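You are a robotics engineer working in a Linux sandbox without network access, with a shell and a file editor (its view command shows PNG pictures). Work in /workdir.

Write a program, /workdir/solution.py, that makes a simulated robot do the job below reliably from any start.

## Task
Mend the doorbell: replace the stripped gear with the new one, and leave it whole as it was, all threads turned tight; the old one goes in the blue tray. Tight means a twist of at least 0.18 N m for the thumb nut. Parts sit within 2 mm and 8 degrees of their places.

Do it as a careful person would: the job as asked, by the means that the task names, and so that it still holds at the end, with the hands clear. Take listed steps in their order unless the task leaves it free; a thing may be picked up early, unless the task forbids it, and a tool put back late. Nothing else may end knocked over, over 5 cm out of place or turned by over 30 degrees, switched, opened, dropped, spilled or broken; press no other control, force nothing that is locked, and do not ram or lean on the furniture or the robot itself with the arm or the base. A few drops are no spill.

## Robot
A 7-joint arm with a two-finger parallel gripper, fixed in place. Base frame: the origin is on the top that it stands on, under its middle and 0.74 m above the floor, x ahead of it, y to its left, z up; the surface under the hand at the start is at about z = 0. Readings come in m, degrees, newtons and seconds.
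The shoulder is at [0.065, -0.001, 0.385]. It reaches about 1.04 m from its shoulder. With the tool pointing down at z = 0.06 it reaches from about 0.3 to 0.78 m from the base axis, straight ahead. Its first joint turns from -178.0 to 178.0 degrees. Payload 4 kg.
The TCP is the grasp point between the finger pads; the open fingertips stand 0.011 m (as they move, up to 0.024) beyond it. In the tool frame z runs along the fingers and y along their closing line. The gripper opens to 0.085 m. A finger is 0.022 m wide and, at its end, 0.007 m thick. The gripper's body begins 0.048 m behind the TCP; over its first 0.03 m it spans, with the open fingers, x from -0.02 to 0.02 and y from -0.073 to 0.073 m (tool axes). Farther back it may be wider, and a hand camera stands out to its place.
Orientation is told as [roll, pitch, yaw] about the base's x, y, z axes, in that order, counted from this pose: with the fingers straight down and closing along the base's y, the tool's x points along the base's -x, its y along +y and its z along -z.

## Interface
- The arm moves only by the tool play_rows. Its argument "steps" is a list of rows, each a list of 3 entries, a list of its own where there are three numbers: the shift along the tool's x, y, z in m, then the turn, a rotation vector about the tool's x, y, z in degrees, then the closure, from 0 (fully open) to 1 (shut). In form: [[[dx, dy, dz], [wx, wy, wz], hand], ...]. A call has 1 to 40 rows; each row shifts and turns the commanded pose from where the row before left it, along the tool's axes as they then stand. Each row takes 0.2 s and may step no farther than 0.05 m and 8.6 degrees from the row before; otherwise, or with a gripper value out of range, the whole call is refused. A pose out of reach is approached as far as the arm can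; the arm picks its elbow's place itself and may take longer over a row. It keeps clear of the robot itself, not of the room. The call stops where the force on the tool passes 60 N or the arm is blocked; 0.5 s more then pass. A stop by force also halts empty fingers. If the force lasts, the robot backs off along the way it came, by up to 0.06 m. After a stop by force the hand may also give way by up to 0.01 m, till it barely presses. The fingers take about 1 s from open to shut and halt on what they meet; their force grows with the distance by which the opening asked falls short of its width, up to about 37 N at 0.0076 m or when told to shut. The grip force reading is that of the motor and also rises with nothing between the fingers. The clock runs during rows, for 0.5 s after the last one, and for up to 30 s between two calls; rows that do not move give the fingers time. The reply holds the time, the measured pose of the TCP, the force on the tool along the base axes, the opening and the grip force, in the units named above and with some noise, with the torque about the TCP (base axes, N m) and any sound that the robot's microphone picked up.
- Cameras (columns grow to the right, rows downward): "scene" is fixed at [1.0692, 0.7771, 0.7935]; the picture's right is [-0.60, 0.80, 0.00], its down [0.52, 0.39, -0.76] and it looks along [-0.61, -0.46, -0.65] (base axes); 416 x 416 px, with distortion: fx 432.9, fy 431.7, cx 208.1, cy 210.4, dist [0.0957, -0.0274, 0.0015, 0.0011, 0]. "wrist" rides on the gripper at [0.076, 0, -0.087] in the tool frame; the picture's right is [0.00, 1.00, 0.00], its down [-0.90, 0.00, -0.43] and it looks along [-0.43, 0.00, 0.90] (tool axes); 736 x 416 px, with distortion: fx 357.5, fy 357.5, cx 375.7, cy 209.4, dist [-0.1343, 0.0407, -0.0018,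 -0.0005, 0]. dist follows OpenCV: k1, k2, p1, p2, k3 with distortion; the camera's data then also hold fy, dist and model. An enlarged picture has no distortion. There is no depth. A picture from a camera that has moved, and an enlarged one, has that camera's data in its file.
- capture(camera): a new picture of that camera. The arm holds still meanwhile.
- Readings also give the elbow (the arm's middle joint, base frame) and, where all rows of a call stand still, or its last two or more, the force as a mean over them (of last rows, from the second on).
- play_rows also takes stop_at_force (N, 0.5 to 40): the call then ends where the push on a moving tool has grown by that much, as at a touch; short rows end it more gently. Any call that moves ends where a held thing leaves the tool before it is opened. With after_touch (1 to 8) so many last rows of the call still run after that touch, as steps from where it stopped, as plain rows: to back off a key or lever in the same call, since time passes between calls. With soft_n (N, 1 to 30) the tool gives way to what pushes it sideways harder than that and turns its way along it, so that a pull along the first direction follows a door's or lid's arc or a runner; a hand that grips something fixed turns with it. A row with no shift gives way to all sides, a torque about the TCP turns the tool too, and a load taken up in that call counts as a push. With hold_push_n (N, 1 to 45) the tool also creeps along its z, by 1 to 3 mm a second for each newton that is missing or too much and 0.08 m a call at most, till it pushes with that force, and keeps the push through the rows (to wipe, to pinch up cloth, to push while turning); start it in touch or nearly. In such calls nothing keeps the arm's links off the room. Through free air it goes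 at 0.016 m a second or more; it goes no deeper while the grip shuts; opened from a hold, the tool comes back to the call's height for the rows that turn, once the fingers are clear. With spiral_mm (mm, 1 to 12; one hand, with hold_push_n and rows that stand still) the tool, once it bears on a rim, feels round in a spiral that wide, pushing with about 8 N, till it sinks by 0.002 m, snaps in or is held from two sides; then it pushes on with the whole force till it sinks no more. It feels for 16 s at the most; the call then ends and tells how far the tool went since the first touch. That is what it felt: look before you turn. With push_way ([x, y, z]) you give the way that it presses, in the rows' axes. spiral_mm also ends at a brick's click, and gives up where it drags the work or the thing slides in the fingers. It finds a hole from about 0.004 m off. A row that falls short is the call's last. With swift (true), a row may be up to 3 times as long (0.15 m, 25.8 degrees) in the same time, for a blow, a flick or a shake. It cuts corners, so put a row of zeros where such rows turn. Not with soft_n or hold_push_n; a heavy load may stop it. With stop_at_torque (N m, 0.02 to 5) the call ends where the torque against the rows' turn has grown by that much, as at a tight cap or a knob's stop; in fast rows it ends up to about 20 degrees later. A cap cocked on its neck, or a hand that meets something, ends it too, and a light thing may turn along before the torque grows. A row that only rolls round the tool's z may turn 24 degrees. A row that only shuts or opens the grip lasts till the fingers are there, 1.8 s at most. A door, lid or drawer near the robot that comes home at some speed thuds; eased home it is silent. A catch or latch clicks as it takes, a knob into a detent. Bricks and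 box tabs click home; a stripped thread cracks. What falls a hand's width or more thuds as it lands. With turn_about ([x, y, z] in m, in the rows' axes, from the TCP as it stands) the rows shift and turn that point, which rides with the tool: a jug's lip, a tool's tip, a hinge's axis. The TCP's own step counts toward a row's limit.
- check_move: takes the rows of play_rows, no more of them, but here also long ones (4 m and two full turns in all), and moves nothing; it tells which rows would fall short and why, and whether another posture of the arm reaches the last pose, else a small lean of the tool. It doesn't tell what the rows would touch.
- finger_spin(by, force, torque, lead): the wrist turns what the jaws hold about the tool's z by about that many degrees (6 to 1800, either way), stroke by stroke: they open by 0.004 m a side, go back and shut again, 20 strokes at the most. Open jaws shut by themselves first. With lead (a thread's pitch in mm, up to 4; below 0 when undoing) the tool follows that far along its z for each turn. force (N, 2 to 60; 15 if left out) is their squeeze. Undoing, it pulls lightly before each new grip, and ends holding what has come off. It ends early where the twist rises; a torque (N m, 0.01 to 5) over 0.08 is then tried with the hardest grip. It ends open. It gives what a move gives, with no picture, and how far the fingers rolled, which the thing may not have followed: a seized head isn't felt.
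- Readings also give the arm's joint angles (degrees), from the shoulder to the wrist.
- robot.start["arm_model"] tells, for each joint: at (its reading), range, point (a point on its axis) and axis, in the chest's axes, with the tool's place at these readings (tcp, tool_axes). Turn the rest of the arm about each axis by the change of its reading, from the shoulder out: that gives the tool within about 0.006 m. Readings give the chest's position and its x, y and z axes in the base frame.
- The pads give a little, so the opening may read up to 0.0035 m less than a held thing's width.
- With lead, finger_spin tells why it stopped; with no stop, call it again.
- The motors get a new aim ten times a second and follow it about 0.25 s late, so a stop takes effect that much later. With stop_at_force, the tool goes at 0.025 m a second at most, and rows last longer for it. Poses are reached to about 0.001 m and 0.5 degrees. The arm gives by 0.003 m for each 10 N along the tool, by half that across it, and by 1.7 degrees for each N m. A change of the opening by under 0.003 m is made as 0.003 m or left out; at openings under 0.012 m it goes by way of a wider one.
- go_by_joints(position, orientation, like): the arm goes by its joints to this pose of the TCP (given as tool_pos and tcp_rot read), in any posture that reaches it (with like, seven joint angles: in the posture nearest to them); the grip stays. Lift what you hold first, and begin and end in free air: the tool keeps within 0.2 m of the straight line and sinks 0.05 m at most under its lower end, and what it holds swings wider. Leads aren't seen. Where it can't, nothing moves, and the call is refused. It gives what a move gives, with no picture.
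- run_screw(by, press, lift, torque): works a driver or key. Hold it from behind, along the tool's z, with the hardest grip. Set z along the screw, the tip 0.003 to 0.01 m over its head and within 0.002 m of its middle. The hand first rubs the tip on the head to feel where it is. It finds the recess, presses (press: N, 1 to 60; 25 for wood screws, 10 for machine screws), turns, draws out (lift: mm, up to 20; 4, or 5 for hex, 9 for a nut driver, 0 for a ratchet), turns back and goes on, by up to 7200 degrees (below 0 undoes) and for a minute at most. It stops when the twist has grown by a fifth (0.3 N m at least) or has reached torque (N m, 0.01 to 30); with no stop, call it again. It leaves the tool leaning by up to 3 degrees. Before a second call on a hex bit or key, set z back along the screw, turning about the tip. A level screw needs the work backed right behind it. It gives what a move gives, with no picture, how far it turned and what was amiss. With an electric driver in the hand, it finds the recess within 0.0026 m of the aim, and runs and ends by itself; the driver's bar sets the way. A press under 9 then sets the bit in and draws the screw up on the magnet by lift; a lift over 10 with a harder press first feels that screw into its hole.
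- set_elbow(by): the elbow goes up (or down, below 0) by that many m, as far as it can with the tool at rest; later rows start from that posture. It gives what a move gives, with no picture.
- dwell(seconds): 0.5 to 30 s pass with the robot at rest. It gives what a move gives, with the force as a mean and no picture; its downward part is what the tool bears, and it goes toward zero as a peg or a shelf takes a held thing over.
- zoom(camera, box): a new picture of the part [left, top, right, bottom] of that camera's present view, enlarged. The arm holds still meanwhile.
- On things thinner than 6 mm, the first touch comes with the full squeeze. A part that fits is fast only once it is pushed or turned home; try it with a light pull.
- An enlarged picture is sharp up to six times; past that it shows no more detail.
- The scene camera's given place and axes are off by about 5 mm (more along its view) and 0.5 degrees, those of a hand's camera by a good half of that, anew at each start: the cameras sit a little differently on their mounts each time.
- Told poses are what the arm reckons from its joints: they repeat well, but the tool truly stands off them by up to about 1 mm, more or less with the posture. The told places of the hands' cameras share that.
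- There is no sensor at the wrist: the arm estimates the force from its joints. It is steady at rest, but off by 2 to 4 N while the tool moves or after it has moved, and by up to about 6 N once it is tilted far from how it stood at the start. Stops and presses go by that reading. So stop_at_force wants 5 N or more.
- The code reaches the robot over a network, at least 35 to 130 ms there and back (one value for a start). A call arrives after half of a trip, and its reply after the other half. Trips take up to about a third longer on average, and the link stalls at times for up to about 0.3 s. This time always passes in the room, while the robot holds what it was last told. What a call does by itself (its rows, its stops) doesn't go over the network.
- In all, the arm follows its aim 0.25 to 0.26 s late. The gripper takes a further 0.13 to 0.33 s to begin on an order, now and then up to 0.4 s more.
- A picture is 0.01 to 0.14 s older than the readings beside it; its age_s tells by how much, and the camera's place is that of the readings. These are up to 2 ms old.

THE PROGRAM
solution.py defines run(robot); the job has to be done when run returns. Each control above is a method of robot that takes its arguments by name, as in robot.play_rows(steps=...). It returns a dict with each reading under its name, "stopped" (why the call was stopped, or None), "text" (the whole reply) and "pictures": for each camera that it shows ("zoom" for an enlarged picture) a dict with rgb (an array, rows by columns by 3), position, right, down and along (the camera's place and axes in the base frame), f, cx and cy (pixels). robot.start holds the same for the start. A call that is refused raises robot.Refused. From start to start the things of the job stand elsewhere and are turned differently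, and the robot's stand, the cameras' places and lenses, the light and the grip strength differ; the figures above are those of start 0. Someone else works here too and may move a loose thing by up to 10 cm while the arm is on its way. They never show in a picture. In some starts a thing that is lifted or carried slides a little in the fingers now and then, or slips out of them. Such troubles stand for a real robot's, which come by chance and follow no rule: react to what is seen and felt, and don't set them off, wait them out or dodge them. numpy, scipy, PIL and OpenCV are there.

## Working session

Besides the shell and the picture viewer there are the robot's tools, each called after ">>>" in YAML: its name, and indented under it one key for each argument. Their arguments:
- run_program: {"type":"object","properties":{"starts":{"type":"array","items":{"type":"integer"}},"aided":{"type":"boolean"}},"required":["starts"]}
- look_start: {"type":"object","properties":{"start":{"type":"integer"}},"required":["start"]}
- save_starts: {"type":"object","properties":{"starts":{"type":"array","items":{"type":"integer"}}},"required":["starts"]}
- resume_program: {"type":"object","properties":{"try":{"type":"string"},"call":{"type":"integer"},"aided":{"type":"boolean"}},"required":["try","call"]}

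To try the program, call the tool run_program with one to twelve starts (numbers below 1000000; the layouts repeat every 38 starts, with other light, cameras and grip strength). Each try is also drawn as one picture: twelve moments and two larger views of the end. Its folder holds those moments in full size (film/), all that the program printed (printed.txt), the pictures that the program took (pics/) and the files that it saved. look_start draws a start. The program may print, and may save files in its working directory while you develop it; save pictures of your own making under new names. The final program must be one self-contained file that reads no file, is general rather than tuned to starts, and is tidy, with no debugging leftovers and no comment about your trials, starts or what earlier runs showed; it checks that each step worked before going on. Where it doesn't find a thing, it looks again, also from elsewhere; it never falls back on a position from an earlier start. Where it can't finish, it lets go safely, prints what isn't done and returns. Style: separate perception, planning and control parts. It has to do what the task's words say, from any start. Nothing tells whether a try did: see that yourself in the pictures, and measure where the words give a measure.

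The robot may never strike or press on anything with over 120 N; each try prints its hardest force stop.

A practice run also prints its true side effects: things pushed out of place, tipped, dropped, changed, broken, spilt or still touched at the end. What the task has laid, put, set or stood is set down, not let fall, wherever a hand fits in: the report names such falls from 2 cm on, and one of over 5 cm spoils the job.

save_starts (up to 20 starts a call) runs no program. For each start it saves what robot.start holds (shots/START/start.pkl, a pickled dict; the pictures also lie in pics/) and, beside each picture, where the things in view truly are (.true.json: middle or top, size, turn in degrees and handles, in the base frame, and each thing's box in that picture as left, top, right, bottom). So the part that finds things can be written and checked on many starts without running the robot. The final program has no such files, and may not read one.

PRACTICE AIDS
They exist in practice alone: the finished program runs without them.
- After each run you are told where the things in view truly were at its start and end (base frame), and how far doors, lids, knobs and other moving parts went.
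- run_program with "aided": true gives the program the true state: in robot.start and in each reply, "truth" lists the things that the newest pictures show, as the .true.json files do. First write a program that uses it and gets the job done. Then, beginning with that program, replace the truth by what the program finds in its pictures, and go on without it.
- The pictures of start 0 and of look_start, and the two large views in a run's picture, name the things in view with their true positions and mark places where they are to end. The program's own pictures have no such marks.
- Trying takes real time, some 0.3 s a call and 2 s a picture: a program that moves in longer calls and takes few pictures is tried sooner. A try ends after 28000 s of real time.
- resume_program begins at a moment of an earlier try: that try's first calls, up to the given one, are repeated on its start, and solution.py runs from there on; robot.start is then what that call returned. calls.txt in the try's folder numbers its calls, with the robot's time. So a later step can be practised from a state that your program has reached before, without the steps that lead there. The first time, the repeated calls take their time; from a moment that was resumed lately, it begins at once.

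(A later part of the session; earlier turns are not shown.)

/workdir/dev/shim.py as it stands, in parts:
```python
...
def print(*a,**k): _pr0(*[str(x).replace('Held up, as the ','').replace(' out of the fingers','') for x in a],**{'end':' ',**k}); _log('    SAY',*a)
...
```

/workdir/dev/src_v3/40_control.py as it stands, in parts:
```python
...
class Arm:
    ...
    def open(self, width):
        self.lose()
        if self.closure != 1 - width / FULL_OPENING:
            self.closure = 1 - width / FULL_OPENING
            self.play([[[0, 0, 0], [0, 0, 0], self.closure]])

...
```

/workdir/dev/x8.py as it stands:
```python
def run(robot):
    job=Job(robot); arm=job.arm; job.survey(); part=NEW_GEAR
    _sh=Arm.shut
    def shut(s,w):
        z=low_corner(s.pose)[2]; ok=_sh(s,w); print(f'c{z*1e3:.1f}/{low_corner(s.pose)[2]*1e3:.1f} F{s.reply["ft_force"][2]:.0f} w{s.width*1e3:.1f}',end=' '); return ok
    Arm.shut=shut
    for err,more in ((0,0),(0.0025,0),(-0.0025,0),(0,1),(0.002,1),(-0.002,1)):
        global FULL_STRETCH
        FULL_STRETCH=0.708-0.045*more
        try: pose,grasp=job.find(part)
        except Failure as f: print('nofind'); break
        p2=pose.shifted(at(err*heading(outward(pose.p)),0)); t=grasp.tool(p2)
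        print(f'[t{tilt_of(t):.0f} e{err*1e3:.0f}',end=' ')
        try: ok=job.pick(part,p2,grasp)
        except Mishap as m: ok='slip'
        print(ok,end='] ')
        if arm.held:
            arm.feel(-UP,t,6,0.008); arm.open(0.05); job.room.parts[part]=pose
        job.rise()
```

>>> run_program:
  starts: [55,89,91,62,38,43]
  aided: true

```text
start 55: the program ran to its end; ended at 197 s after 112 calls; force stops 0; side effects: none; picture: runs/034_start55/film.png
truly, at the start (base frame, m): new gear middle [0.761, 0.351, 0.004], turned 36.0 degrees; brass gong middle [0.59, 0.41, 0.059], turned -180.0 degrees; thumb nut middle [0.59, 0.41, 0.094], turned -180.0 degrees; scrap top [0.36, 0.39, 0.004], turned 176.0 degrees; leaflet middle [0.496, 0.121, 0.133], turned 159.0 degrees; blue tray middle [0.36, 0.39, 0.013], turned 176.0 degrees; walnut strip middle [0.064, 0.31, 0.01], turned -89.0 degrees
truly, at the end (base frame, m): new gear middle [0.758, 0.351, 0.004], turned 36.0 degrees; brass gong middle [0.59, 0.41, 0.059], turned -180.0 degrees; thumb nut middle [0.59, 0.41, 0.094], turned -180.0 degrees; scrap top [0.36, 0.39, 0.004], turned 176.0 degrees; leaflet middle [0.496, 0.121, 0.133], turned 159.0 degrees; blue tray middle [0.36, 0.39, 0.013], turned 176.0 degrees
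[t20 e0 c-3.7/-1.8 F6 w35.3 True] [t20 e2 c-3.7/-1.8 F5 w35.3 True] [t20 e-2 c-3.9/-1.7 F5 w35.3 True] [t30 e0 c-2.9/-1.7 F1 w35.3 True] [t30 e2 c-3.1/-1.7 F2 w35.3 True] [t30 e-2 c-2.8/-1.5 F2 w35.3 True]

start 89: the program ran to its end; ended at 224 s after 119 calls; force stops 0; side effects: none; picture: runs/034_start89/film.png
truly, at the start (base frame, m): new gear middle [0.833, -0.397, 0.004], turned 130.0 degrees; brass gong middle [0.601, -0.163, 0.059], turned 135.0 degrees; thumb nut middle [0.601, -0.163, 0.094], turned 135.0 degrees; scrap top [0.424, -0.014, 0.004], turned 131.0 degrees; blue tray middle [0.424, -0.014, 0.013], turned 131.0 degrees; leaflet middle [0.351, -0.283, 0.133], turned 152.0 degrees
truly, at the end (base frame, m): new gear middle [0.836, -0.393, 0.004], turned 130.0 degrees; brass gong middle [0.601, -0.163, 0.059], turned 135.0 degrees; thumb nut middle [0.601, -0.163, 0.094], turned 135.0 degrees; scrap top [0.424, -0.014, 0.004], turned 131.0 degrees; orbital sander cord middle [1.016, -0.595, 0.009]; leaflet middle [0.351, -0.283, 0.133], turned 152.0 degrees
[t40 e0 c-0.8/0.3 F1 w35.2 True] [t40 e2 c-0.9/-0.1 F3 w35.2 True] [t40 e-2 c-1.4/-0.2 F1 w35.2 True] [t50 e0 c-1.5/-0.0 F5 w35.2 False] [t50 e2 c-1.2/-0.1 F1 w35.2 True] [t50 e-2 c-1.3/0.2 F1 w35.2 True]

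start 91: the program ran to its end; ended at 198 s after 110 calls; force stops 0; side effects: none; picture: runs/034_start91/film.png
truly, at the start (base frame, m): new gear middle [0.769, 0.445, 0.004], turned -123.0 degrees; brass gong middle [0.49, 0.41, 0.059], turned -180.0 degrees; thumb nut middle [0.49, 0.41, 0.094], turned -180.0 degrees; scrap top [0.26, 0.39, 0.004], turned 176.0 degrees; blue tray middle [0.26, 0.39, 0.013], turned 176.0 degrees; maple block middle [-0.044, 0.465, 0.01], turned -90.0 degrees; walnut strip middle [-0.036, 0.31, 0.01], turned -89.0 degrees
truly, at the end (base frame, m): new gear middle [0.762, 0.446, 0.004], turned -123.0 degrees; brass gong middle [0.49, 0.41, 0.059], turned -180.0 degrees; thumb nut middle [0.49, 0.41, 0.094], turned -180.0 degrees; scrap top [0.26, 0.39, 0.004], turned 176.0 degrees; orbital sander cord middle [1.089, 0.398, 0.009]
[t30 e0 c-1.6/-0.8 F1 w35.3 True] [t30 e2 c-2.4/-0.5 F5 w35.3 True] [t30 e-2 c-2.1/-0.6 F2 w35.3 True] [t40 e0 c-2.3/-0.6 F4 w35.3 False] [t40 e2 c-1.9/-0.6 F1 w35.3 True] [t40 e-2 c-2.1/-0.6 F2 w35.3 True]

start 62: the program ran to its end; ended at 200 s after 112 calls; force stops 0; side effects: none; picture: runs/034_start62/film.png
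truly, at the start (base frame, m): new gear middle [0.851, -0.267, 0.004], turned -35.0 degrees; brass gong middle [0.636, -0.127, 0.059], turned 135.0 degrees; thumb nut middle [0.636, -0.127, 0.094], turned 135.0 degrees; scrap top [0.46, 0.021, 0.004], turned 131.0 degrees; blue tray middle [0.46, 0.021, 0.013], turned 131.0 degrees
truly, at the end (base frame, m): new gear middle [0.846, -0.273, 0.004], turned -37.0 degrees; brass gong middle [0.636, -0.127, 0.059], turned 135.0 degrees; thumb nut middle [0.636, -0.127, 0.094], turned 135.0 degrees; scrap top [0.46, 0.021, 0.004], turned 131.0 degrees; leaflet middle [0.376, -0.343, 0.133], turned 138.0 degrees; blue tray middle [0.46, 0.021, 0.013], turned 131.0 degrees
[t30 e0 c-1.1/0.1 F4 w35.4 True] [t30 e2 c-2.0/-0.0 F6 w35.4 False] [t30 e-2 c-1.2/-0.3 F3 w35.4 True] [t40 e0 c-1.2/-0.1 F4 w35.4 True] [t40 e2 c-0.9/0.0 F2 w35.4 True] [t40 e-2 c-1.1/-0.0 F4 w35.4 True]

start 38: the program ran to its end; ended at 404 s after 205 calls; force stops 0; side effects: none; picture: runs/034_start38/film.png
truly, at the start (base frame, m): new gear middle [0.798, 0.232, 0.004], turned -127.0 degrees; brass gong middle [0.59, 0.41, 0.059], turned -180.0 degrees; thumb nut middle [0.59, 0.41, 0.094], turned -180.0 degrees; scrap top [0.36, 0.39, 0.004], turned 176.0 degrees; leaflet middle [0.495, 0.161, 0.133], turned 176.0 degrees; blue tray middle [0.36, 0.39, 0.013], turned 176.0 degrees
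truly, at the end (base frame, m): new gear middle [0.808, 0.233, 0.004], turned -128.0 degrees; brass gong middle [0.59, 0.41, 0.059], turned -180.0 degrees; thumb nut middle [0.59, 0.41, 0.094], turned -180.0 degrees; scrap top [0.36, 0.39, 0.004], turned 176.0 degrees; leaflet middle [0.495, 0.161, 0.133], turned 176.0 degrees
[t20 e0 c-0.2/0.4 F3 w35.2 True] [t20 e2 c-1.0/0.4 F2 w35.2 True] [t20 e-2 c-0.7/0.3 F3 w35.2 True] [t20 e0 c-1.7/0.5 F5 w35.2 True] [t20 e2 c-0.8/0.3 F2 w35.2 True] [t20 e-2 c-0.9/1.5 F3 w34.3 slip]

start 43: the program ran to its end; ended at 234 s after 132 calls; force stops 0; side effects: none; picture: runs/034_start43/film.png
truly, at the start (base frame, m): new gear middle [0.761, -0.244, 0.004], turned -83.0 degrees; brass gong middle [0.636, -0.198, 0.059], turned 135.0 degrees; thumb nut middle [0.636, -0.198, 0.094], turned 135.0 degrees; scrap top [0.46, -0.05, 0.004], turned 131.0 degrees; blue tray middle [0.46, -0.05, 0.013], turned 131.0 degrees
truly, at the end (base frame, m): new gear middle [0.76, -0.243, 0.004], turned -82.0 degrees; brass gong middle [0.636, -0.198, 0.059], turned 135.0 degrees; scrap top [0.46, -0.05, 0.004], turned 131.0 degrees; leaflet middle [0.453, -0.45, 0.133], turned 121.0 degrees; blue tray middle [0.46, -0.05, 0.013], turned 131.0 degrees
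[t10 e0 c-2.4/-0.5 F4 w35.4 True] [t10 e2 c-2.8/-0.5 F6 w35.4 True] [t10 e-2 c-2.5/-0.4 F3 w35.4 True] [t20 e0 c-1.4/-0.3 F2 w35.4 True] [t20 e2 c-1.6/-0.6 F2 w35.4 slip] [t20 e-2 c-1.4/-0.2 F2 w35.4 True]
```

```bash
cd /workdir && cat dev/src/*.py dev/x8.py dev/shim.py > solution.py; sed -n '68,82p' runs/034_start89/calls.txt | tr '\n' ';'
```

```text
68 122.1 s play_rows;69 125.7 s play_rows;70 126.5 s play_rows;71 126.6 s zoom;72 127.5 s play_rows;73 132.1 s play_rows;74 133.6 s play_rows;75 134.3 s play_rows;76 136.2 s play_rows;77 136.3 s zoom;78 140.8 s play_rows;79 145.0 s play_rows;80 146.2 s play_rows;81 147.6 s play_rows;82 151.6 s play_rows;
```

>>> run_program:
  starts: [89,91,62,38]
  aided: true

```text
start 89: the program ran to its end; ended at 238 s after 130 calls; force stops 0; side effects: none; picture: runs/035_start89/film.png
truly, at the start (base frame, m): new gear middle [0.833, -0.397, 0.004], turned 130.0 degrees; brass gong middle [0.601, -0.163, 0.059], turned 135.0 degrees; thumb nut middle [0.601, -0.163, 0.094], turned 135.0 degrees; scrap top [0.424, -0.014, 0.004], turned 131.0 degrees; blue tray middle [0.424, -0.014, 0.013], turned 131.0 degrees; leaflet middle [0.351, -0.283, 0.133], turned 152.0 degrees
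truly, at the end (base frame, m): new gear middle [0.743, -0.403, 0.004], turned 132.0 degrees; brass gong middle [0.601, -0.163, 0.059], turned 135.0 degrees; thumb nut middle [0.601, -0.163, 0.094], turned 135.0 degrees; scrap top [0.424, -0.014, 0.004], turned 131.0 degrees; leaflet middle [0.351, -0.283, 0.133], turned 152.0 degrees; orbital sander cord middle [1.016, -0.595, 0.009]
[t40 e0 c-1.0/-0.1 F2 w35.2 True] [t40 e2 c-1.4/0.2 F2 w35.2 True] [t40 e-2 c-1.2/-0.0 F2 w35.2 True] [t50 e0 c-0.7/0.5 F2 w0.0 False] [t30 e2 c-0.9/0.2 F0 w35.2 True] [t30 e-2 c-1.1/-0.0 F1 w35.2 True]

start 91: the program ran to its end; ended at 226 s after 124 calls; force stops 0; side effects: none; picture: runs/035_start91/film.png
truly, at the start (base frame, m): new gear middle [0.769, 0.445, 0.004], turned -123.0 degrees; brass gong middle [0.49, 0.41, 0.059], turned -180.0 degrees; thumb nut middle [0.49, 0.41, 0.094], turned -180.0 degrees; scrap top [0.26, 0.39, 0.004], turned 176.0 degrees; blue tray middle [0.26, 0.39, 0.013], turned 176.0 degrees; maple block middle [-0.044, 0.465, 0.01], turned -90.0 degrees; walnut strip middle [-0.036, 0.31, 0.01], turned -89.0 degrees
truly, at the end (base frame, m): new gear middle [0.764, 0.45, 0.004], turned -121.0 degrees; brass gong middle [0.49, 0.41, 0.059], turned -180.0 degrees; thumb nut middle [0.49, 0.41, 0.094], turned -180.0 degrees; scrap top [0.26, 0.39, 0.004], turned 176.0 degrees; orbital sander cord middle [1.089, 0.398, 0.009]
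[t30 e0 c-2.0/-0.5 F1 w35.3 True] [t30 e2 c-2.0/-0.7 F2 w35.3 True] [t30 e-2 c-2.6/-0.7 F5 w35.3 False] [t40 e0 c-1.9/-0.5 F2 w35.3 True] [t40 e2 c-1.7/-0.8 F1 w35.3 slip] [t40 e-2 c-1.9/-0.3 F2 w35.3 True]

start 62: the program ran to its end; ended at 201 s after 112 calls; force stops 0; side effects: none; picture: runs/035_start62/film.png
truly, at the start (base frame, m): new gear middle [0.851, -0.267, 0.004], turned -35.0 degrees; brass gong middle [0.636, -0.127, 0.059], turned 135.0 degrees; thumb nut middle [0.636, -0.127, 0.094], turned 135.0 degrees; scrap top [0.46, 0.021, 0.004], turned 131.0 degrees; blue tray middle [0.46, 0.021, 0.013], turned 131.0 degrees
truly, at the end (base frame, m): new gear middle [0.91, -0.284, 0.004], turned -37.0 degrees; brass gong middle [0.636, -0.127, 0.059], turned 135.0 degrees; thumb nut middle [0.636, -0.127, 0.094], turned 135.0 degrees; scrap top [0.46, 0.021, 0.004], turned 131.0 degrees; leaflet middle [0.376, -0.343, 0.133], turned 138.0 degrees; blue tray middle [0.46, 0.021, 0.013], turned 131.0 degrees
[t30 e0 c-1.5/0.0 F3 w35.4 True] [t30 e2 c-1.5/0.1 F3 w35.4 True] [t30 e-2 c-1.4/-0.0 F1 w35.4 True] [t40 e0 c-1.8/0.1 F3 w35.4 True] [t40 e2 c-1.0/0.1 F3 w35.4 True] [t40 e-2 c-1.0/0.5 F4 w0.0 False]

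start 38: the program ran to its end; ended at 217 s after 118 calls; force stops 0; side effects: none; picture: runs/035_start38/film.png
truly, at the start (base frame, m): new gear middle [0.798, 0.232, 0.004], turned -127.0 degrees; brass gong middle [0.59, 0.41, 0.059], turned -180.0 degrees; thumb nut middle [0.59, 0.41, 0.094], turned -180.0 degrees; scrap top [0.36, 0.39, 0.004], turned 176.0 degrees; leaflet middle [0.495, 0.161, 0.133], turned 176.0 degrees; blue tray middle [0.36, 0.39, 0.013], turned 176.0 degrees
truly, at the end (base frame, m): new gear middle [0.805, 0.226, 0.004], turned -127.0 degrees; brass gong middle [0.59, 0.41, 0.059], turned -180.0 degrees; thumb nut middle [0.59, 0.41, 0.094], turned -180.0 degrees; scrap top [0.36, 0.39, 0.004], turned 176.0 degrees; leaflet middle [0.495, 0.161, 0.133], turned 176.0 degrees
[t20 e0 c-0.8/0.5 F2 w35.2 True] [t20 e2 c-0.9/0.4 F2 w35.2 True] [t20 e-2 c-0.7/0.5 F2 w35.2 True] [t20 e0 c5.9/9.0 F3 w0.0 False] [t20 e2 c-0.8/0.5 F1 w35.2 True] [t20 e-2 c4.1/7.7 F3 w0.0 False]
```

```bash
cd /workdir && python - <<'E'
import re
for s in (89,91,62,38):
    L=[l.strip() for l in open(f'runs/035_start{s}/log.txt') if not re.match(r'\d+ (zoom|capture)',l)]
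    for i,l in enumerate(L):
        if l.startswith('SAY False') or l.startswith('SAY slip'):
            j=max(k for k in range(i) if 'GRASP' in L[k])
            print('==',s)
            for x in L[j:i]: print('  ',re.sub(r' steps=| stop_at_forc=| Tz \S+| j3.*j7 \S+| cpu \S+|stopped in row|the force on the tool changed by as much as was asked',' ',x).replace(', ',',')[:170])
E
```

```text
== 89
   GRASP new gear lean 0 w 0.0355 grip 281.25 plain False tilt 50 rest [50.  0.] wt -12 
   74 find/travel/move 15 t 137.1 [0.7699,-0.3439,0.0821] [0.0,49.9,141.6] F [0.4,-0.7,0.7]  w 0.0496 
   75 find/open 1 t 137.9 [0.7696,-0.3441,0.0816] [0.0,49.9,141.6] F [0.5,-0.5,0.7]  w 0.0496 
   FIT gear [ 0.8313 -0.3941  0.    ] yaw 40.2 lean 0.0 score 0.359 d [-0.3  0.4  0. ]  ERR [ 0.3  0.9 -0. ] yaw 0.2 truetilt 0
   SAY [t50 e0
   77 pick/settle/move 1 t 138.9 [0.7697,-0.3442,0.0818] [0.0,49.9,141.6] F [0.4,-0.5,0.9]  w 0.0496 
   78 pick/feel 23 8 t 144.1 [0.8227,-0.3879,0.0238] [0.1,49.9,141.6] F [0.4,0.4,-0.4]  w 0.0496 
   TRUE new gear (0.741,-0.404,0.004) 132.0 0 0.0
   79 pick/feel 3 6 t 145.6 [0.8238,-0.3877,0.0221] [-0.1,50.2,141.5] F [0.7,-0.6,-0.1]  w 0.0496  STOP   3:  ; the commanded pose now lies on the row's line,as far along as
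   80 pick/move 1 t 146.4 [0.823,-0.3874,0.0228] [0.0,50.2,141.5] F [1.0,-0.2,0.2]  w 0.0496 
   81 pick/shut/shut 1 t 148.2 [0.8232,-0.3871,0.024] [0.0,50.4,141.5] F [0.7,-0.7,2.5]  w 0.0 
   SAY c-0.7/0.5 F2 w0.0
   82 pick/open 1 t 149.9 [0.8221,-0.3872,0.0226] [-0.1,49.9,141.6] F [0.4,-1.2,-0.2]  w 0.0496 
== 91
   GRASP new gear lean 0 w 0.0355 grip 348.75 plain False tilt 30 rest [30.  0.] wt 14 
   59 find/travel/move 11 t 108.3 [0.7415,0.4185,0.0848] [-0.1,29.8,-134.4] F [0.1,1.2,-0.8]  w 0.05 
   60 find/open 1 t 109.0 [0.7413,0.4185,0.0845] [-0.1,29.9,-134.4] F [0.0,0.9,-0.6]  w 0.05 
   FIT gear [0.7675 0.4466 0.    ] yaw 57.7 lean 0.0 score 0.322 d [0.1 0.5 0. ]  ERR [-0.5  0.6  0. ] yaw -0.3 truetilt 0
   SAY [t30 e-2
   62 pick/settle/move 1 t 110.0 [0.7392,0.4173,0.0829] [0.0,29.9,-133.8] F [0.6,1.4,-0.1]  w 0.05 
   63 pick/feel 17 8 t 113.9 [0.7615,0.4411,0.0268] [0.0,29.8,-133.8] F [0.7,-0.1,0.6]  w 0.05 
   64 pick/feel 2 6 t 114.9 [0.762,0.4415,0.0233] [0.0,30.0,-133.8] F [-1.0,-1.1,4.6]  w 0.05 
   65 pick/move 1 t 115.6 [0.762,0.4415,0.0233] [0.0,30.0,-133.8] F [-1.1,-1.1,4.5]  w 0.05 
   66 pick/shut/shut 1 t 117.2 [0.7626,0.4426,0.0251] [0.0,30.5,-133.8] F [-1.4,-0.7,5.4]  w 0.0353 
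   TRUE new gear (0.768,0.448,0.004) -123.0 0 0.0
   SAY c-2.6/-0.7 F5 w35.3
   FIT gear [0.7669 0.4482 0.    ] yaw 57.3 lean 0.0 score 0.312 d [1.5 2.9 0. ]  ERR [-1.1  0.2  0. ] yaw 0.3 truetilt 0
   68 pick/feel 16 12 t 121.2 [0.7613,0.4411,0.0807] [0.0,30.2,-133.8] F [1.1,0.4,-1.4]  w 0.0353 
   TRUE new gear (0.766,0.446,0.06) -123.0 0 0.056
   69 pick/feel 15 8 t 124.7 [0.7623,0.4417,0.0253] [0.0,30.4,-133.8] F [1.0,1.5,2.1]  w 0.0353 
   TRUE new gear (0.767,0.447,0.004) -123.0 0 0.0
   70 pick/open 1 t 125.9 [0.7611,0.4413,0.0234] [-0.2,29.9,-133.9] F [-0.6,0.6,2.0]  w 0.0497 
== 91
   GRASP new gear lean 0 w 0.0355 grip 348.75 plain False tilt 40 rest [40.  0.] wt 14 
   84 find/travel/move 13 t 153.6 [0.728,0.408,0.0835] [0.2,39.9,-133.5] F [-0.2,0.7,-0.7]  w 0.05 
   85 find/open 1 t 154.4 [0.7278,0.4083,0.0834] [0.1,40.0,-133.5] F [-0.3,0.7,-1.0]  w 0.05 
   FIT gear [0.7641 0.448  0.    ] yaw 58.0 lean 0.0 score 0.322 d [-1.6  0.5  0. ]  ERR [-0.9 -0.   0. ] yaw 0.0 truetilt 0
   SAY [t40 e2
   87 pick/settle/move 1 t 155.3 [0.7279,0.4082,0.0836] [0.1,40.0,-133.0] F [0.1,-0.1,-2.0]  w 0.05 
   88 pick/feel 19 8 t 159.8 [0.7613,0.444,0.0253] [0.1,39.9,-133.0] F [-0.3,0.9,-0.4]  w 0.05 
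   89 pick/feel 3 6 t 161.3 [0.7613,0.4443,0.0228] [0.1,40.0,-133.1] F [1.3,1.1,0.5]  w 0.05  STOP   3:  ; the commanded pose now lies on the row's line,as far along as the 
   90 pick/move 1 t 162.3 [0.7609,0.4443,0.0234] [0.1,39.9,-133.0] F [1.2,0.9,-0.1]  w 0.05 
   91 pick/shut/shut 1 t 164.1 [0.7612,0.4447,0.0243] [0.1,40.0,-133.0] F [0.6,1.2,0.8]  w 0.0353 
   TRUE new gear (0.764,0.448,0.004) -121.0 0 0.0
   SAY c-1.7/-0.8 F1 w35.3
   FIT gear [0.7639 0.4486 0.    ] yaw 58.8 lean 0.0 score 0.368 d [-2.  -0.4  0. ]  ERR [-0.1  0.6  0. ] yaw -0.2 truetilt 0
   93 pick/feel 15 12 t 165.8 [0.7608,0.4438,0.044] [0.1,40.0,-133.0] F [1.3,0.6,-1.2]  w 0.0  STOP   6: the held thing left the tool; the commanded pose is now the measured
   TRUE new gear (0.765,0.448,0.004) -121.0 0 0.0
== 62
   GRASP new gear lean 0 w 0.0355 grip 281.25 plain False tilt 40 rest [40.  0.] wt -5 
   101 find/travel/move 13 t 185.9 [0.7995,-0.2505,0.087] [-0.2,40.2,155.7] F [0.4,1.2,3.1]  w 0.05 
   102 find/open 1 t 186.7 [0.7975,-0.2502,0.0834] [0.0,39.8,155.7] F [-0.3,-1.4,2.1]  w 0.0496 
   FIT gear [ 0.847  -0.2739  0.    ] yaw 54.4 lean 0.0 score 0.289 d [-2.  -0.3  0. ]  ERR [-0.  -0.9  0. ] yaw -0.6 truetilt 0
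   SAY [t40 e-2
   104 pick/settle/move 1 t 187.8 [0.792,-0.251,0.0784] [0.0,39.8,155.7] F [-0.3,-0.2,-0.1]  w 0.0496 
   105 pick/settle/move 1 t 188.6 [0.7951,-0.2498,0.0837] [0.0,39.8,155.7] F [-1.0,-1.4,0.1]  w 0.0496 
   106 pick/settle/move 1 t 189.4 [0.7951,-0.25,0.084] [-0.1,39.8,155.7] F [-0.2,-1.3,0.6]  w 0.0496 
   107 pick/feel 19 8 t 193.8 [0.839,-0.2712,0.0252] [-0.1,39.8,155.7] F [-2.9,0.8,0.3]  w 0.0496 
   TRUE new gear (0.91,-0.284,0.004) -37.0 0 0.0
   108 pick/feel 3 6 t 195.1 [0.8401,-0.2712,0.0233] [0.0,39.8,155.7] F [-1.6,-2.0,0.5]  w 0.0496  STOP   3:  ; the commanded pose now lies on the row's line,as far along as
   109 pick/move 1 t 195.9 [0.8389,-0.2701,0.0241] [0.0,39.8,155.7] F [-1.5,-2.8,0.7]  w 0.0496 
   110 pick/shut/shut 1 t 197.5 [0.8396,-0.271,0.0256] [0.0,40.0,155.7] F [-1.2,-1.2,3.9]  w 0.0 
   SAY c-1.0/0.5 F4 w0.0
   111 pick/open 1 t 199.2 [0.839,-0.2702,0.0238] [0.2,40.1,155.8] F [-0.8,-0.2,3.2]  w 0.0496 
== 38
   GRASP new gear lean 0 w 0.0355 grip 326.25 plain False tilt 20 rest [20.  0.] wt 1 
   89 find/travel/move 18 t 172.2 [0.7699,0.2241,0.0843] [0.1,19.9,-161.1] F [-0.1,-0.3,1.0]  w 0.0848 
   90 find/open 1 t 173.8 [0.7699,0.2241,0.0842] [0.1,19.9,-161.0] F [-0.4,-0.2,1.0]  w 0.05 
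   FIT gear [0.7987 0.232  0.0078] yaw 52.7 lean 0.0 score 0.106 d [3.9 0.  0. ]  ERR [0.7 1.  7.8] yaw -0.3 truetilt 0
   SAY [t20 e0
   92 pick/settle/move 1 t 174.8 [0.7727,0.2232,0.0856] [0.1,19.9,-161.0] F [-0.4,0.6,-0.2]  w 0.05 
   93 pick/settle/move 1 t 175.7 [0.7735,0.2242,0.0851] [0.1,19.9,-161.0] F [0.1,0.6,0.1]  w 0.05 
   94 pick/settle/move 1 t 176.5 [0.7735,0.2242,0.0852] [0.1,19.9,-161.0] F [0.0,0.5,-0.1]  w 0.05 
   95 pick/feel 15 8 t 180.1 [0.7916,0.2305,0.0317] [0.1,19.9,-161.0] F [-0.5,0.3,-0.1]  w 0.05 
   96 pick/shut/shut 1 t 181.9 [0.7932,0.2298,0.0348] [-0.2,20.1,-161.1] F [0.8,-0.7,2.6]  w 0.0 
   TRUE new gear (0.801,0.234,0.004) -127.0 0 0.0
   SAY c5.9/9.0 F3 w0.0
   97 pick/open 1 t 183.9 [0.793,0.2301,0.0352] [-0.2,19.9,-161.1] F [1.3,1.2,-1.3]  w 0.05 
   TRUE new gear (0.803,0.225,0.004) -127.0 0 0.0
== 38
   GRASP new gear lean 0 w 0.0355 grip 326.25 plain False tilt 20 rest [20.  0.] wt 2 
   111 find/travel/move 3 t 206.5 [0.7712,0.2147,0.0837] [-0.1,20.1,-160.7] F [0.5,0.3,-1.9]  w 0.0496 
   112 find/open 1 t 207.3 [0.7713,0.2146,0.0835] [-0.1,20.1,-160.8] F [0.7,0.6,-2.0]  w 0.0496 
   FIT gear [0.8024 0.2246 0.0078] yaw 53.0 lean 0.0 score 0.108 d [-1.1 -1.   0. ]  ERR [0.4 0.6 7.8] yaw -0.0 truetilt 0
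   SAY [t20 e-2
   114 pick/settle/move 1 t 208.3 [0.7697,0.2132,0.0834] [-0.1,20.1,-160.8] F [0.8,0.2,-1.0]  w 0.0496 
   115 pick/feel 14 8 t 211.8 [0.7879,0.2195,0.0299] [-0.1,20.1,-160.8] F [-0.3,0.4,0.1]  w 0.0496 
   116 pick/shut/shut 1 t 213.8 [0.7891,0.2196,0.0336] [-0.1,20.3,-160.8] F [0.5,0.4,2.8]  w 0.0 
   TRUE new gear (0.805,0.226,0.004) -128.0 0 0.0
   SAY c4.1/7.7 F3 w0.0
   117 pick/open 1 t 215.8 [0.7893,0.22,0.0333] [-0.3,20.5,-160.8] F [-0.7,0.6,0.0]  w 0.05 
   TRUE new gear (0.805,0.226,0.004) -127.0 0 0.0
```

```bash
cd /workdir && ls dev dev/src && wc -l dev/src/* && cat dev/build.sh && cat dev/src/00_head* dev/src/10_things*
```

```text
dev:
a.png
b.png
build.sh
chk.py
core_test.py
e1.py
ed.py
errs.py
j7.py
ld.py
lib.py
m0.png
m1.png
m2.png
m3.png
mont.py
montage.py
near.sh
picks.py
pk.py
shim.py
src
src_v1
src_v2
src_v3
stress.py
t_cal.py
t_col.py
t_dims.py
t_fit.py
t_ins.py
t_ins2.py
t_loc.py
t_mc.py
t_mem.py
t_over.py
t_plan.py
t_prof.py
t_rect.py
t_scene.py
t_survey.py
t_tmp.py
tl.sh
x.sh
x1.py
x2.py
x3.py
x4.py
x5.py
x6.py
x7.py
x8.py

dev/src:
00_head.py
10_things.py
20_perception.py
30_planning.py
40_control.py
50_job.py
   65 dev/src/00_head.py
  266 dev/src/10_things.py
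  402 dev/src/20_perception.py
  377 dev/src/30_planning.py
  177 dev/src/40_control.py
  505 dev/src/50_job.py
 1792 total
#!/bin/bash
# build.sh [shim [prob forced seed]]
cd /workdir; cat dev/src/*.py > solution.py; python -m pyflakes solution.py 2>/dev/null
[ "$1" = shim ] && cat dev/shim.py >> solution.py
[ -n "$2" ] && sed "s/PROB/$2/; s/'FORCED'/'$3'/; s/SEED/${4:-0}/" dev/stress.py >> solution.py
python -c "import ast;ast.parse(open('solution.py').read())"; wc -l solution.py
"""Mend the doorbell: take it apart, swap the stripped gear for the new one, and put it together.

The file has five parts: what is known of the things, perception, planning, control, and the job.
Lengths are in metres and angles in degrees, in the base frame unless said otherwise.
"""
import contextlib
import copy
import functools
import itertools
import math
from dataclasses import dataclass, replace

import cv2
import numpy as np
from scipy.optimize import least_squares
from scipy.spatial.transform import Rotation

UP = np.array([0.0, 0.0, 1.0])


class Failure(Exception):
    """The job can't go on."""


class Mishap(Failure):
    """A step went wrong, but may be tried again."""


def turn(axis, degrees):
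    return Rotation.from_euler(axis, degrees, degrees=True).as_matrix()


def turn_about(axis, degrees):
    return Rotation.from_rotvec(degrees * np.asarray(axis, float), degrees=True).as_matrix()


def unit(vectors):
    return np.asarray(vectors) / np.linalg.norm(vectors, axis=-1, keepdims=True)


def between(a, b):
    """The angle between two unit vectors."""
    return math.degrees(math.acos(max(-1.0, min(1.0, float(a @ b)))))


def wrap(angle, period=360.0):
    return (angle + period / 2) % period - period / 2


def heading(degrees):
    return np.array([math.cos(math.radians(degrees)), math.sin(math.radians(degrees))])


def bearing(vector):
    return math.degrees(math.atan2(vector[1], vector[0]))


def at(place, z):
    return np.array([place[0], place[1], z], float)


def apart(a, b):
    return math.hypot(a[0] - b[0], a[1] - b[1])


# ---------------------------------------------------------------------------------------------
# What is known of the things. A thing's origin is the middle of its foot.
# ---------------------------------------------------------------------------------------------

@dataclass(frozen=True, eq=False)
class Pose:
    p: np.ndarray
    R: np.ndarray

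    @staticmethod
    def flat(place, z, yaw=0.0):
        return Pose(at(place, z), turn("z", yaw))

    @property
    def yaw(self):
        return bearing(self.R[:, 0])

    @property
    def lean(self):
        """The angle between z and the upward vertical."""
        return between(self.R[:, 2], UP)

    def __matmul__(self, other):
        return Pose(self.p + self.R @ other.p, self.R @ other.R)

    def inverse(self):
        return Pose(-self.R.T @ self.p, self.R.T)

    def shifted(self, shift):
        return Pose(self.p + shift, self.R)

    def lifted_to(self, z):
        return Pose(at(self.p, z), self.R)

    def place(self, points):
        return self.p + points @ self.R.T


def outside(a, b):
    """The signed distance from a square corner, given how far beyond each of its sides."""
    return np.sqrt(np.maximum(a, 0) ** 2 + np.maximum(b, 0) ** 2) + np.minimum(np.maximum(a, b), 0)


@dataclass(frozen=True)
class Solid:
    """A convex body: a profile of (radius, z) swept round a rectangle with these half sides."""
    profile: tuple
    half: tuple = (0, 0)
    centre: tuple = (0, 0)

    def sides(self):
        """Each stretch of the profile: its two ends and its outward normal."""
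        ends = np.array(self.profile)
        for a, b in zip(ends, ends[1:]):
            yield a, b, unit([b[1] - a[1], a[0] - b[0]])

    def distance(self, points):
        x, y = (np.abs(points[..., i] - self.centre[i]) - self.half[i] for i in (0, 1))
        radius, z = outside(x, y), points[..., 2]
        aside = np.max([(radius - a[0]) * n[0] + (z - a[1]) * n[1] for a, _, n in self.sides()], 0)
        return outside(aside, np.maximum(self.profile[0][1] - z, z - self.profile[-1][1]))

    def hull(self):
        ways = np.array([heading(angle) for angle in range(5, 360, 10)])
        return np.array([at(self.centre + np.sign(way) * self.half + radius * way, z)
                         for radius, z in self.profile for way in ways])


def disc(radius, low, high, x=0.0):
    return Solid(((radius, low), (radius, high)), centre=(x, 0))


def block(length, width, low, high, x=0.0, y=0.0):
    return Solid(((0, low), (0, high)), (length / 2, width / 2), (x, y))


def chain(corners, z, step=0.001):
    """Points along a closed line of edges, each with the edge's way."""
    corners = np.asarray(corners, float)
    rows = []
    for a, b in zip(corners, np.roll(corners, -1, 0)):
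        count = max(1, round(np.linalg.norm(b - a) / step))
        rows += [(*(a + (b - a) * (i + 0.5) / count), z, *unit(b - a), 0) for i in range(count)]
    return np.array(rows)


def polygon(radius, sides, z, step=0.001, x=0.0):
    return chain([radius * heading(360 * i / sides) + (x, 0) for i in range(sides)], z, step)


def ring(radius, z, sides=48, x=0.0):
    return polygon(radius / math.cos(math.pi / sides), sides, z, 1.0, x)


def rectangle(length, width, z, step=0.001):
    return chain(np.array([(1, 1), (-1, 1), (-1, -1), (1, -1)]) * (length / 2, width / 2), z, step)


def square(side, z, step=0.001):
    return rectangle(side, side, z, step)


def uprights(radius, count, low, high, first=0.0):
    """Edges along the axis, at equal turns round it."""
    return [(*(radius * heading(first + 360 * i / count)), z, *UP)
            for i in range(count) for z in np.arange(low, high, 0.0015)]


def teeth(count, tip, z):
    flank = [(tip - 0.0047, 0.0015), (tip - 0.0023, 0.00135), (tip, 0.00035)]
    tooth = [(x, -y) for x, y in flank] + flank[::-1]
    return chain([turn("z", 360 * i / count)[:2, :2] @ corner
                  for i in range(count) for corner in tooth], z, 0.003)


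class Shape:
    """A body made of solids, with its sharp edges and the round solids that show a contour."""

    def __init__(self, solids, edges=(), rounded=()):
        self.solids = (*solids, *rounded)
        self.edges = np.vstack([np.empty((0, 6)), *edges])
        self.bands = np.array([(*(a + (b - a) * t), *normal) for solid in rounded
                               for a, b, normal in solid.sides()
                               for t in np.arange(0.0005, math.dist(a, b), 0.001) / math.dist(a, b)])
        self.hull = np.vstack([solid.hull() for solid in self.solids])
        self.middle = (self.hull.min(0) + self.hull.max(0)) / 2
        self.radius = np.linalg.norm(self.hull - self.middle, axis=1).max()

    @property
    def lever(self):
        """How far most edges lie from the axis."""
        return np.sort(np.hypot(*self.edges[:, :2].T))[3 * len(self.edges) // 4]

    def distance(self, points):
        return np.min([solid.distance(points) for solid in self.solids], axis=0)

    def contour(self, eye):
        """The points at which the line of sight grazes the round solids, with the contour's way."""
        radius, z, out, up = self.bands.reshape(-1, 4).T
        cos = (out * radius + up * (z - eye[2])) / (out * max(math.hypot(*eye[:2]), 1e-6))
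        rows = []
        for side in (1, -1):
            angle = math.atan2(eye[1], eye[0]) + side * np.arccos(np.clip(cos, -1, 1))
            x, y = np.cos(angle), np.sin(angle)
            points = np.stack([radius * x, radius * y, z], -1)
            ways = np.cross(np.stack([out * x, out * y, up], -1), unit(eye - points))
            rows.append(np.hstack([points, ways])[np.abs(cos) < 1])
        return np.vstack(rows)

    def outline(self, eye):
        """The points and ways of the edges that are seen from a place in the body's own frame."""
        return self.outline_from(*(0.015 * np.rint(eye / 0.015)))

    @functools.lru_cache(maxsize=1500)
    def outline_from(self, *eye):
        rows = np.vstack([self.edges, self.contour(np.array(eye))])
        depths = 0.001 * 1.6 ** np.arange(1, 9)[:, None, None]
        rays = rows[:, :3] + depths * unit(eye - rows[:, :3])
        return np.float32(rows[self.distance(rays).min(0) > -0.0002])


@dataclass(frozen=True)
class Band:
    """Where the fingers can take a part, closing across its axis."""
    z: float            # over the part's foot
    depth: float        # the fingertips reach this far past it
    width: float
    grips: tuple        # turns from the part's x to the tool's x
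    x: float = 0.0      # from the part's axis


@dataclass(frozen=True, eq=False)
class Part:
    name: str
    shape: Shape
    colour: str
    symmetry: float     # the shape repeats after this turn
    bands: tuple        # it is put on the bell by the first; the others serve to shift it
    seat_z: float       # of its foot, in the whole bell
    clear_z: float      # of its foot, just free of what it is put on

    @property
    def height(self):
        return 2 * self.shape.middle[2]

    @property
    def radius(self):
        return np.hypot(*self.shape.hull[:, :2].T).max()

    def middle(self, pose):
        return pose.place(self.shape.middle)

    def lowest(self, pose):
        return pose.place(self.shape.hull)[:, 2].min()


NUT_SHAPE = Shape(
    [],
    [polygon(0.013, 12, 0.014), polygon(0.013, 12, 0.004), ring(0.008, 0, 32), ring(0.004, 0, 16)],
    [disc(0.008, 0, 0.004), disc(0.0125, 0.004, 0.014),
     Solid(((0.0088, 0.014), (0.0088, 0.017), (0.008, 0.0195), (0.0055, 0.023), (0.002, 0.0249)))])
GONG_SHAPE = Shape(
    [],
    [ring(0.012, 0.046), ring(0.013, 0.045), ring(0.013, 0.036), ring(0.0032, 0.046, 16),
     ring(0.0525, 0, 72)],
    [Solid(((0.013, 0.036), (0.013, 0.045), (0.012, 0.046))),
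     Solid(((0.0525, 0), (0.052, 0.008), (0.0485, 0.017), (0.042, 0.025), (0.03, 0.032),
            (0.013, 0.036)))])
STRIKER_SHAPE = Shape(
    [block(0.0276, 0.0276, 0.0012, 0.0088), block(0.0766, 0.014, 0, 0.0025),
     *(disc(0.0079, 0.0025, 0.007, x) for x in (-0.0337, 0.0337)), disc(0.001, 0, 0.01)],
    [square(0.0276, 0.0091), square(0.0276, 0.0007), square(0.021, 0.01), square(0.021, 0),
     square(0.0182, 0.0088), square(0.0182, 0.0012),
     *(ring(r, z, sides, x) for x in (-0.0337, 0.0337) for r, z, sides in
       ((0.003, 0.0089, 16), (0.0079, 0.0067, 32))),
     [row for row in rectangle(0.0766, 0.014, 0.0005, 0.0015) if abs(row[0]) > 0.015]])
PINION_SHAPE = Shape(
    [disc(0.0115, 0, 0.0095), block(0.018, 0.018, 0.013, 0.022), block(0.016, 0.016, 0.022, 0.023),
     disc(0.0135, 0.004, 0.005)],
    [ring(0.0169, 0.0126, 72), ring(0.0169, 0.0094, 72), ring(0.0073, 0.023), ring(0.0073, 0),
     square(0.018, 0.022), square(0.016, 0.023), square(0.018, 0.0128), teeth(12, 0.0135, 0),
     uprights(0.0135, 12, 0.001, 0.008), uprights(0.0125, 4, 0.014, 0.022, 45)],
    [disc(0.0169, 0.0094, 0.0126)])
GEAR_SHAPE = Shape(
    [disc(0.018, 0.001, 0.007), disc(0.013, 0, 0.008)],
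    [teeth(16, 0.018, z) for z in (0, 0.008)] + [square(0.0096, z, 0.0008) for z in (0, 0.008)]
    + [square(0.0074, z, 0.0008) for z in (0.001, 0.007)])

ANY_WAY = tuple(range(0, 360, 15))
TOOTH_GAPS = tuple(11.25 * i for i in range(1, 32, 2))
BY_FLATS = tuple(grip for grip in TOOTH_GAPS if abs(wrap(grip, 90)) < 12)   # of a gear's hole
NUT = Part("thumb nut", NUT_SHAPE, "steel", 30,
           (Band(0.009, 0.0057, 0.025, ANY_WAY[1::2]),), 0.082, 0.0915)
GONG = Part("gong", GONG_SHAPE, "brass", 0, (Band(0.042, 0.0043, 0.026, ANY_WAY),), 0.036, 0.0915)
STRIKER = Part("striker", STRIKER_SHAPE, "red", 180,
               (*(Band(z, 0.0035, 0.028, (0, 180)) for z in (0.006, 0.003)),
                *(Band(0.0045, 0.003, 0.016, (0, 180), x) for x in (-0.0337, 0.0337))),
               0.040, 0.0915)
PINION = Part("pinion", PINION_SHAPE, "steel", 90,
              (Band(0.0185, 0.0035, 0.018, ANY_WAY[::6]), Band(0.0112, 0.005, 0.034, ANY_WAY)),
              0.027, 0.0915)
NEW_GEAR = Part("new gear", GEAR_SHAPE, "brass", 90,
                (Band(0.0045, 0.0035, 0.0355, BY_FLATS), Band(0.0045, 0.0035, 0.0355, TOOTH_GAPS)),
                0.027, 0.037)
OLD_GEAR = replace(NEW_GEAR, name="stripped gear", colour="brown")

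BOARD_TOP, PLATE_TOP, POST_TOP = 0.019, 0.024, 0.092
BASE = Shape(
    [block(0.168, 0.136, 0, BOARD_TOP), block(0.222, 0.022, 0, 0.006), disc(0.059, 0, PLATE_TOP)],
    [rectangle(0.168, 0.136, BOARD_TOP, 0.003)])
POST = Shape([disc(0.007, 0, 0.072), disc(0.003, 0, POST_TOP)])
SPINDLE = Shape([block(0.007, 0.007, 0, 0.036)])
GEAR_DISTANCE = 0.029           # from the post to the spindle
PITCH = 0.001                   # of the nut's thread
THREAD_TURN = 6 * 360 + 9       # from tight to free

TRAY_SIZE = (0.14, 0.10)
TRAY_FLOOR, TRAY_RIM = 0.004, 0.025
TRAY = Shape([block(*TRAY_SIZE, 0, TRAY_FLOOR),
              *(block(0.008, TRAY_SIZE[1], 0, TRAY_RIM, x=x) for x in (-0.067, 0.067)),
              *(block(TRAY_SIZE[0], 0.008, 0, TRAY_RIM, y=y) for y in (-0.047, 0.047))])

SHEET_WIDTH, SHEET_HEIGHT = 0.42, 0.265     # the leaflet, which leans back on a stand
SHEET_LEAN, SHEET_DEPTH = 0.134, 0.195
```

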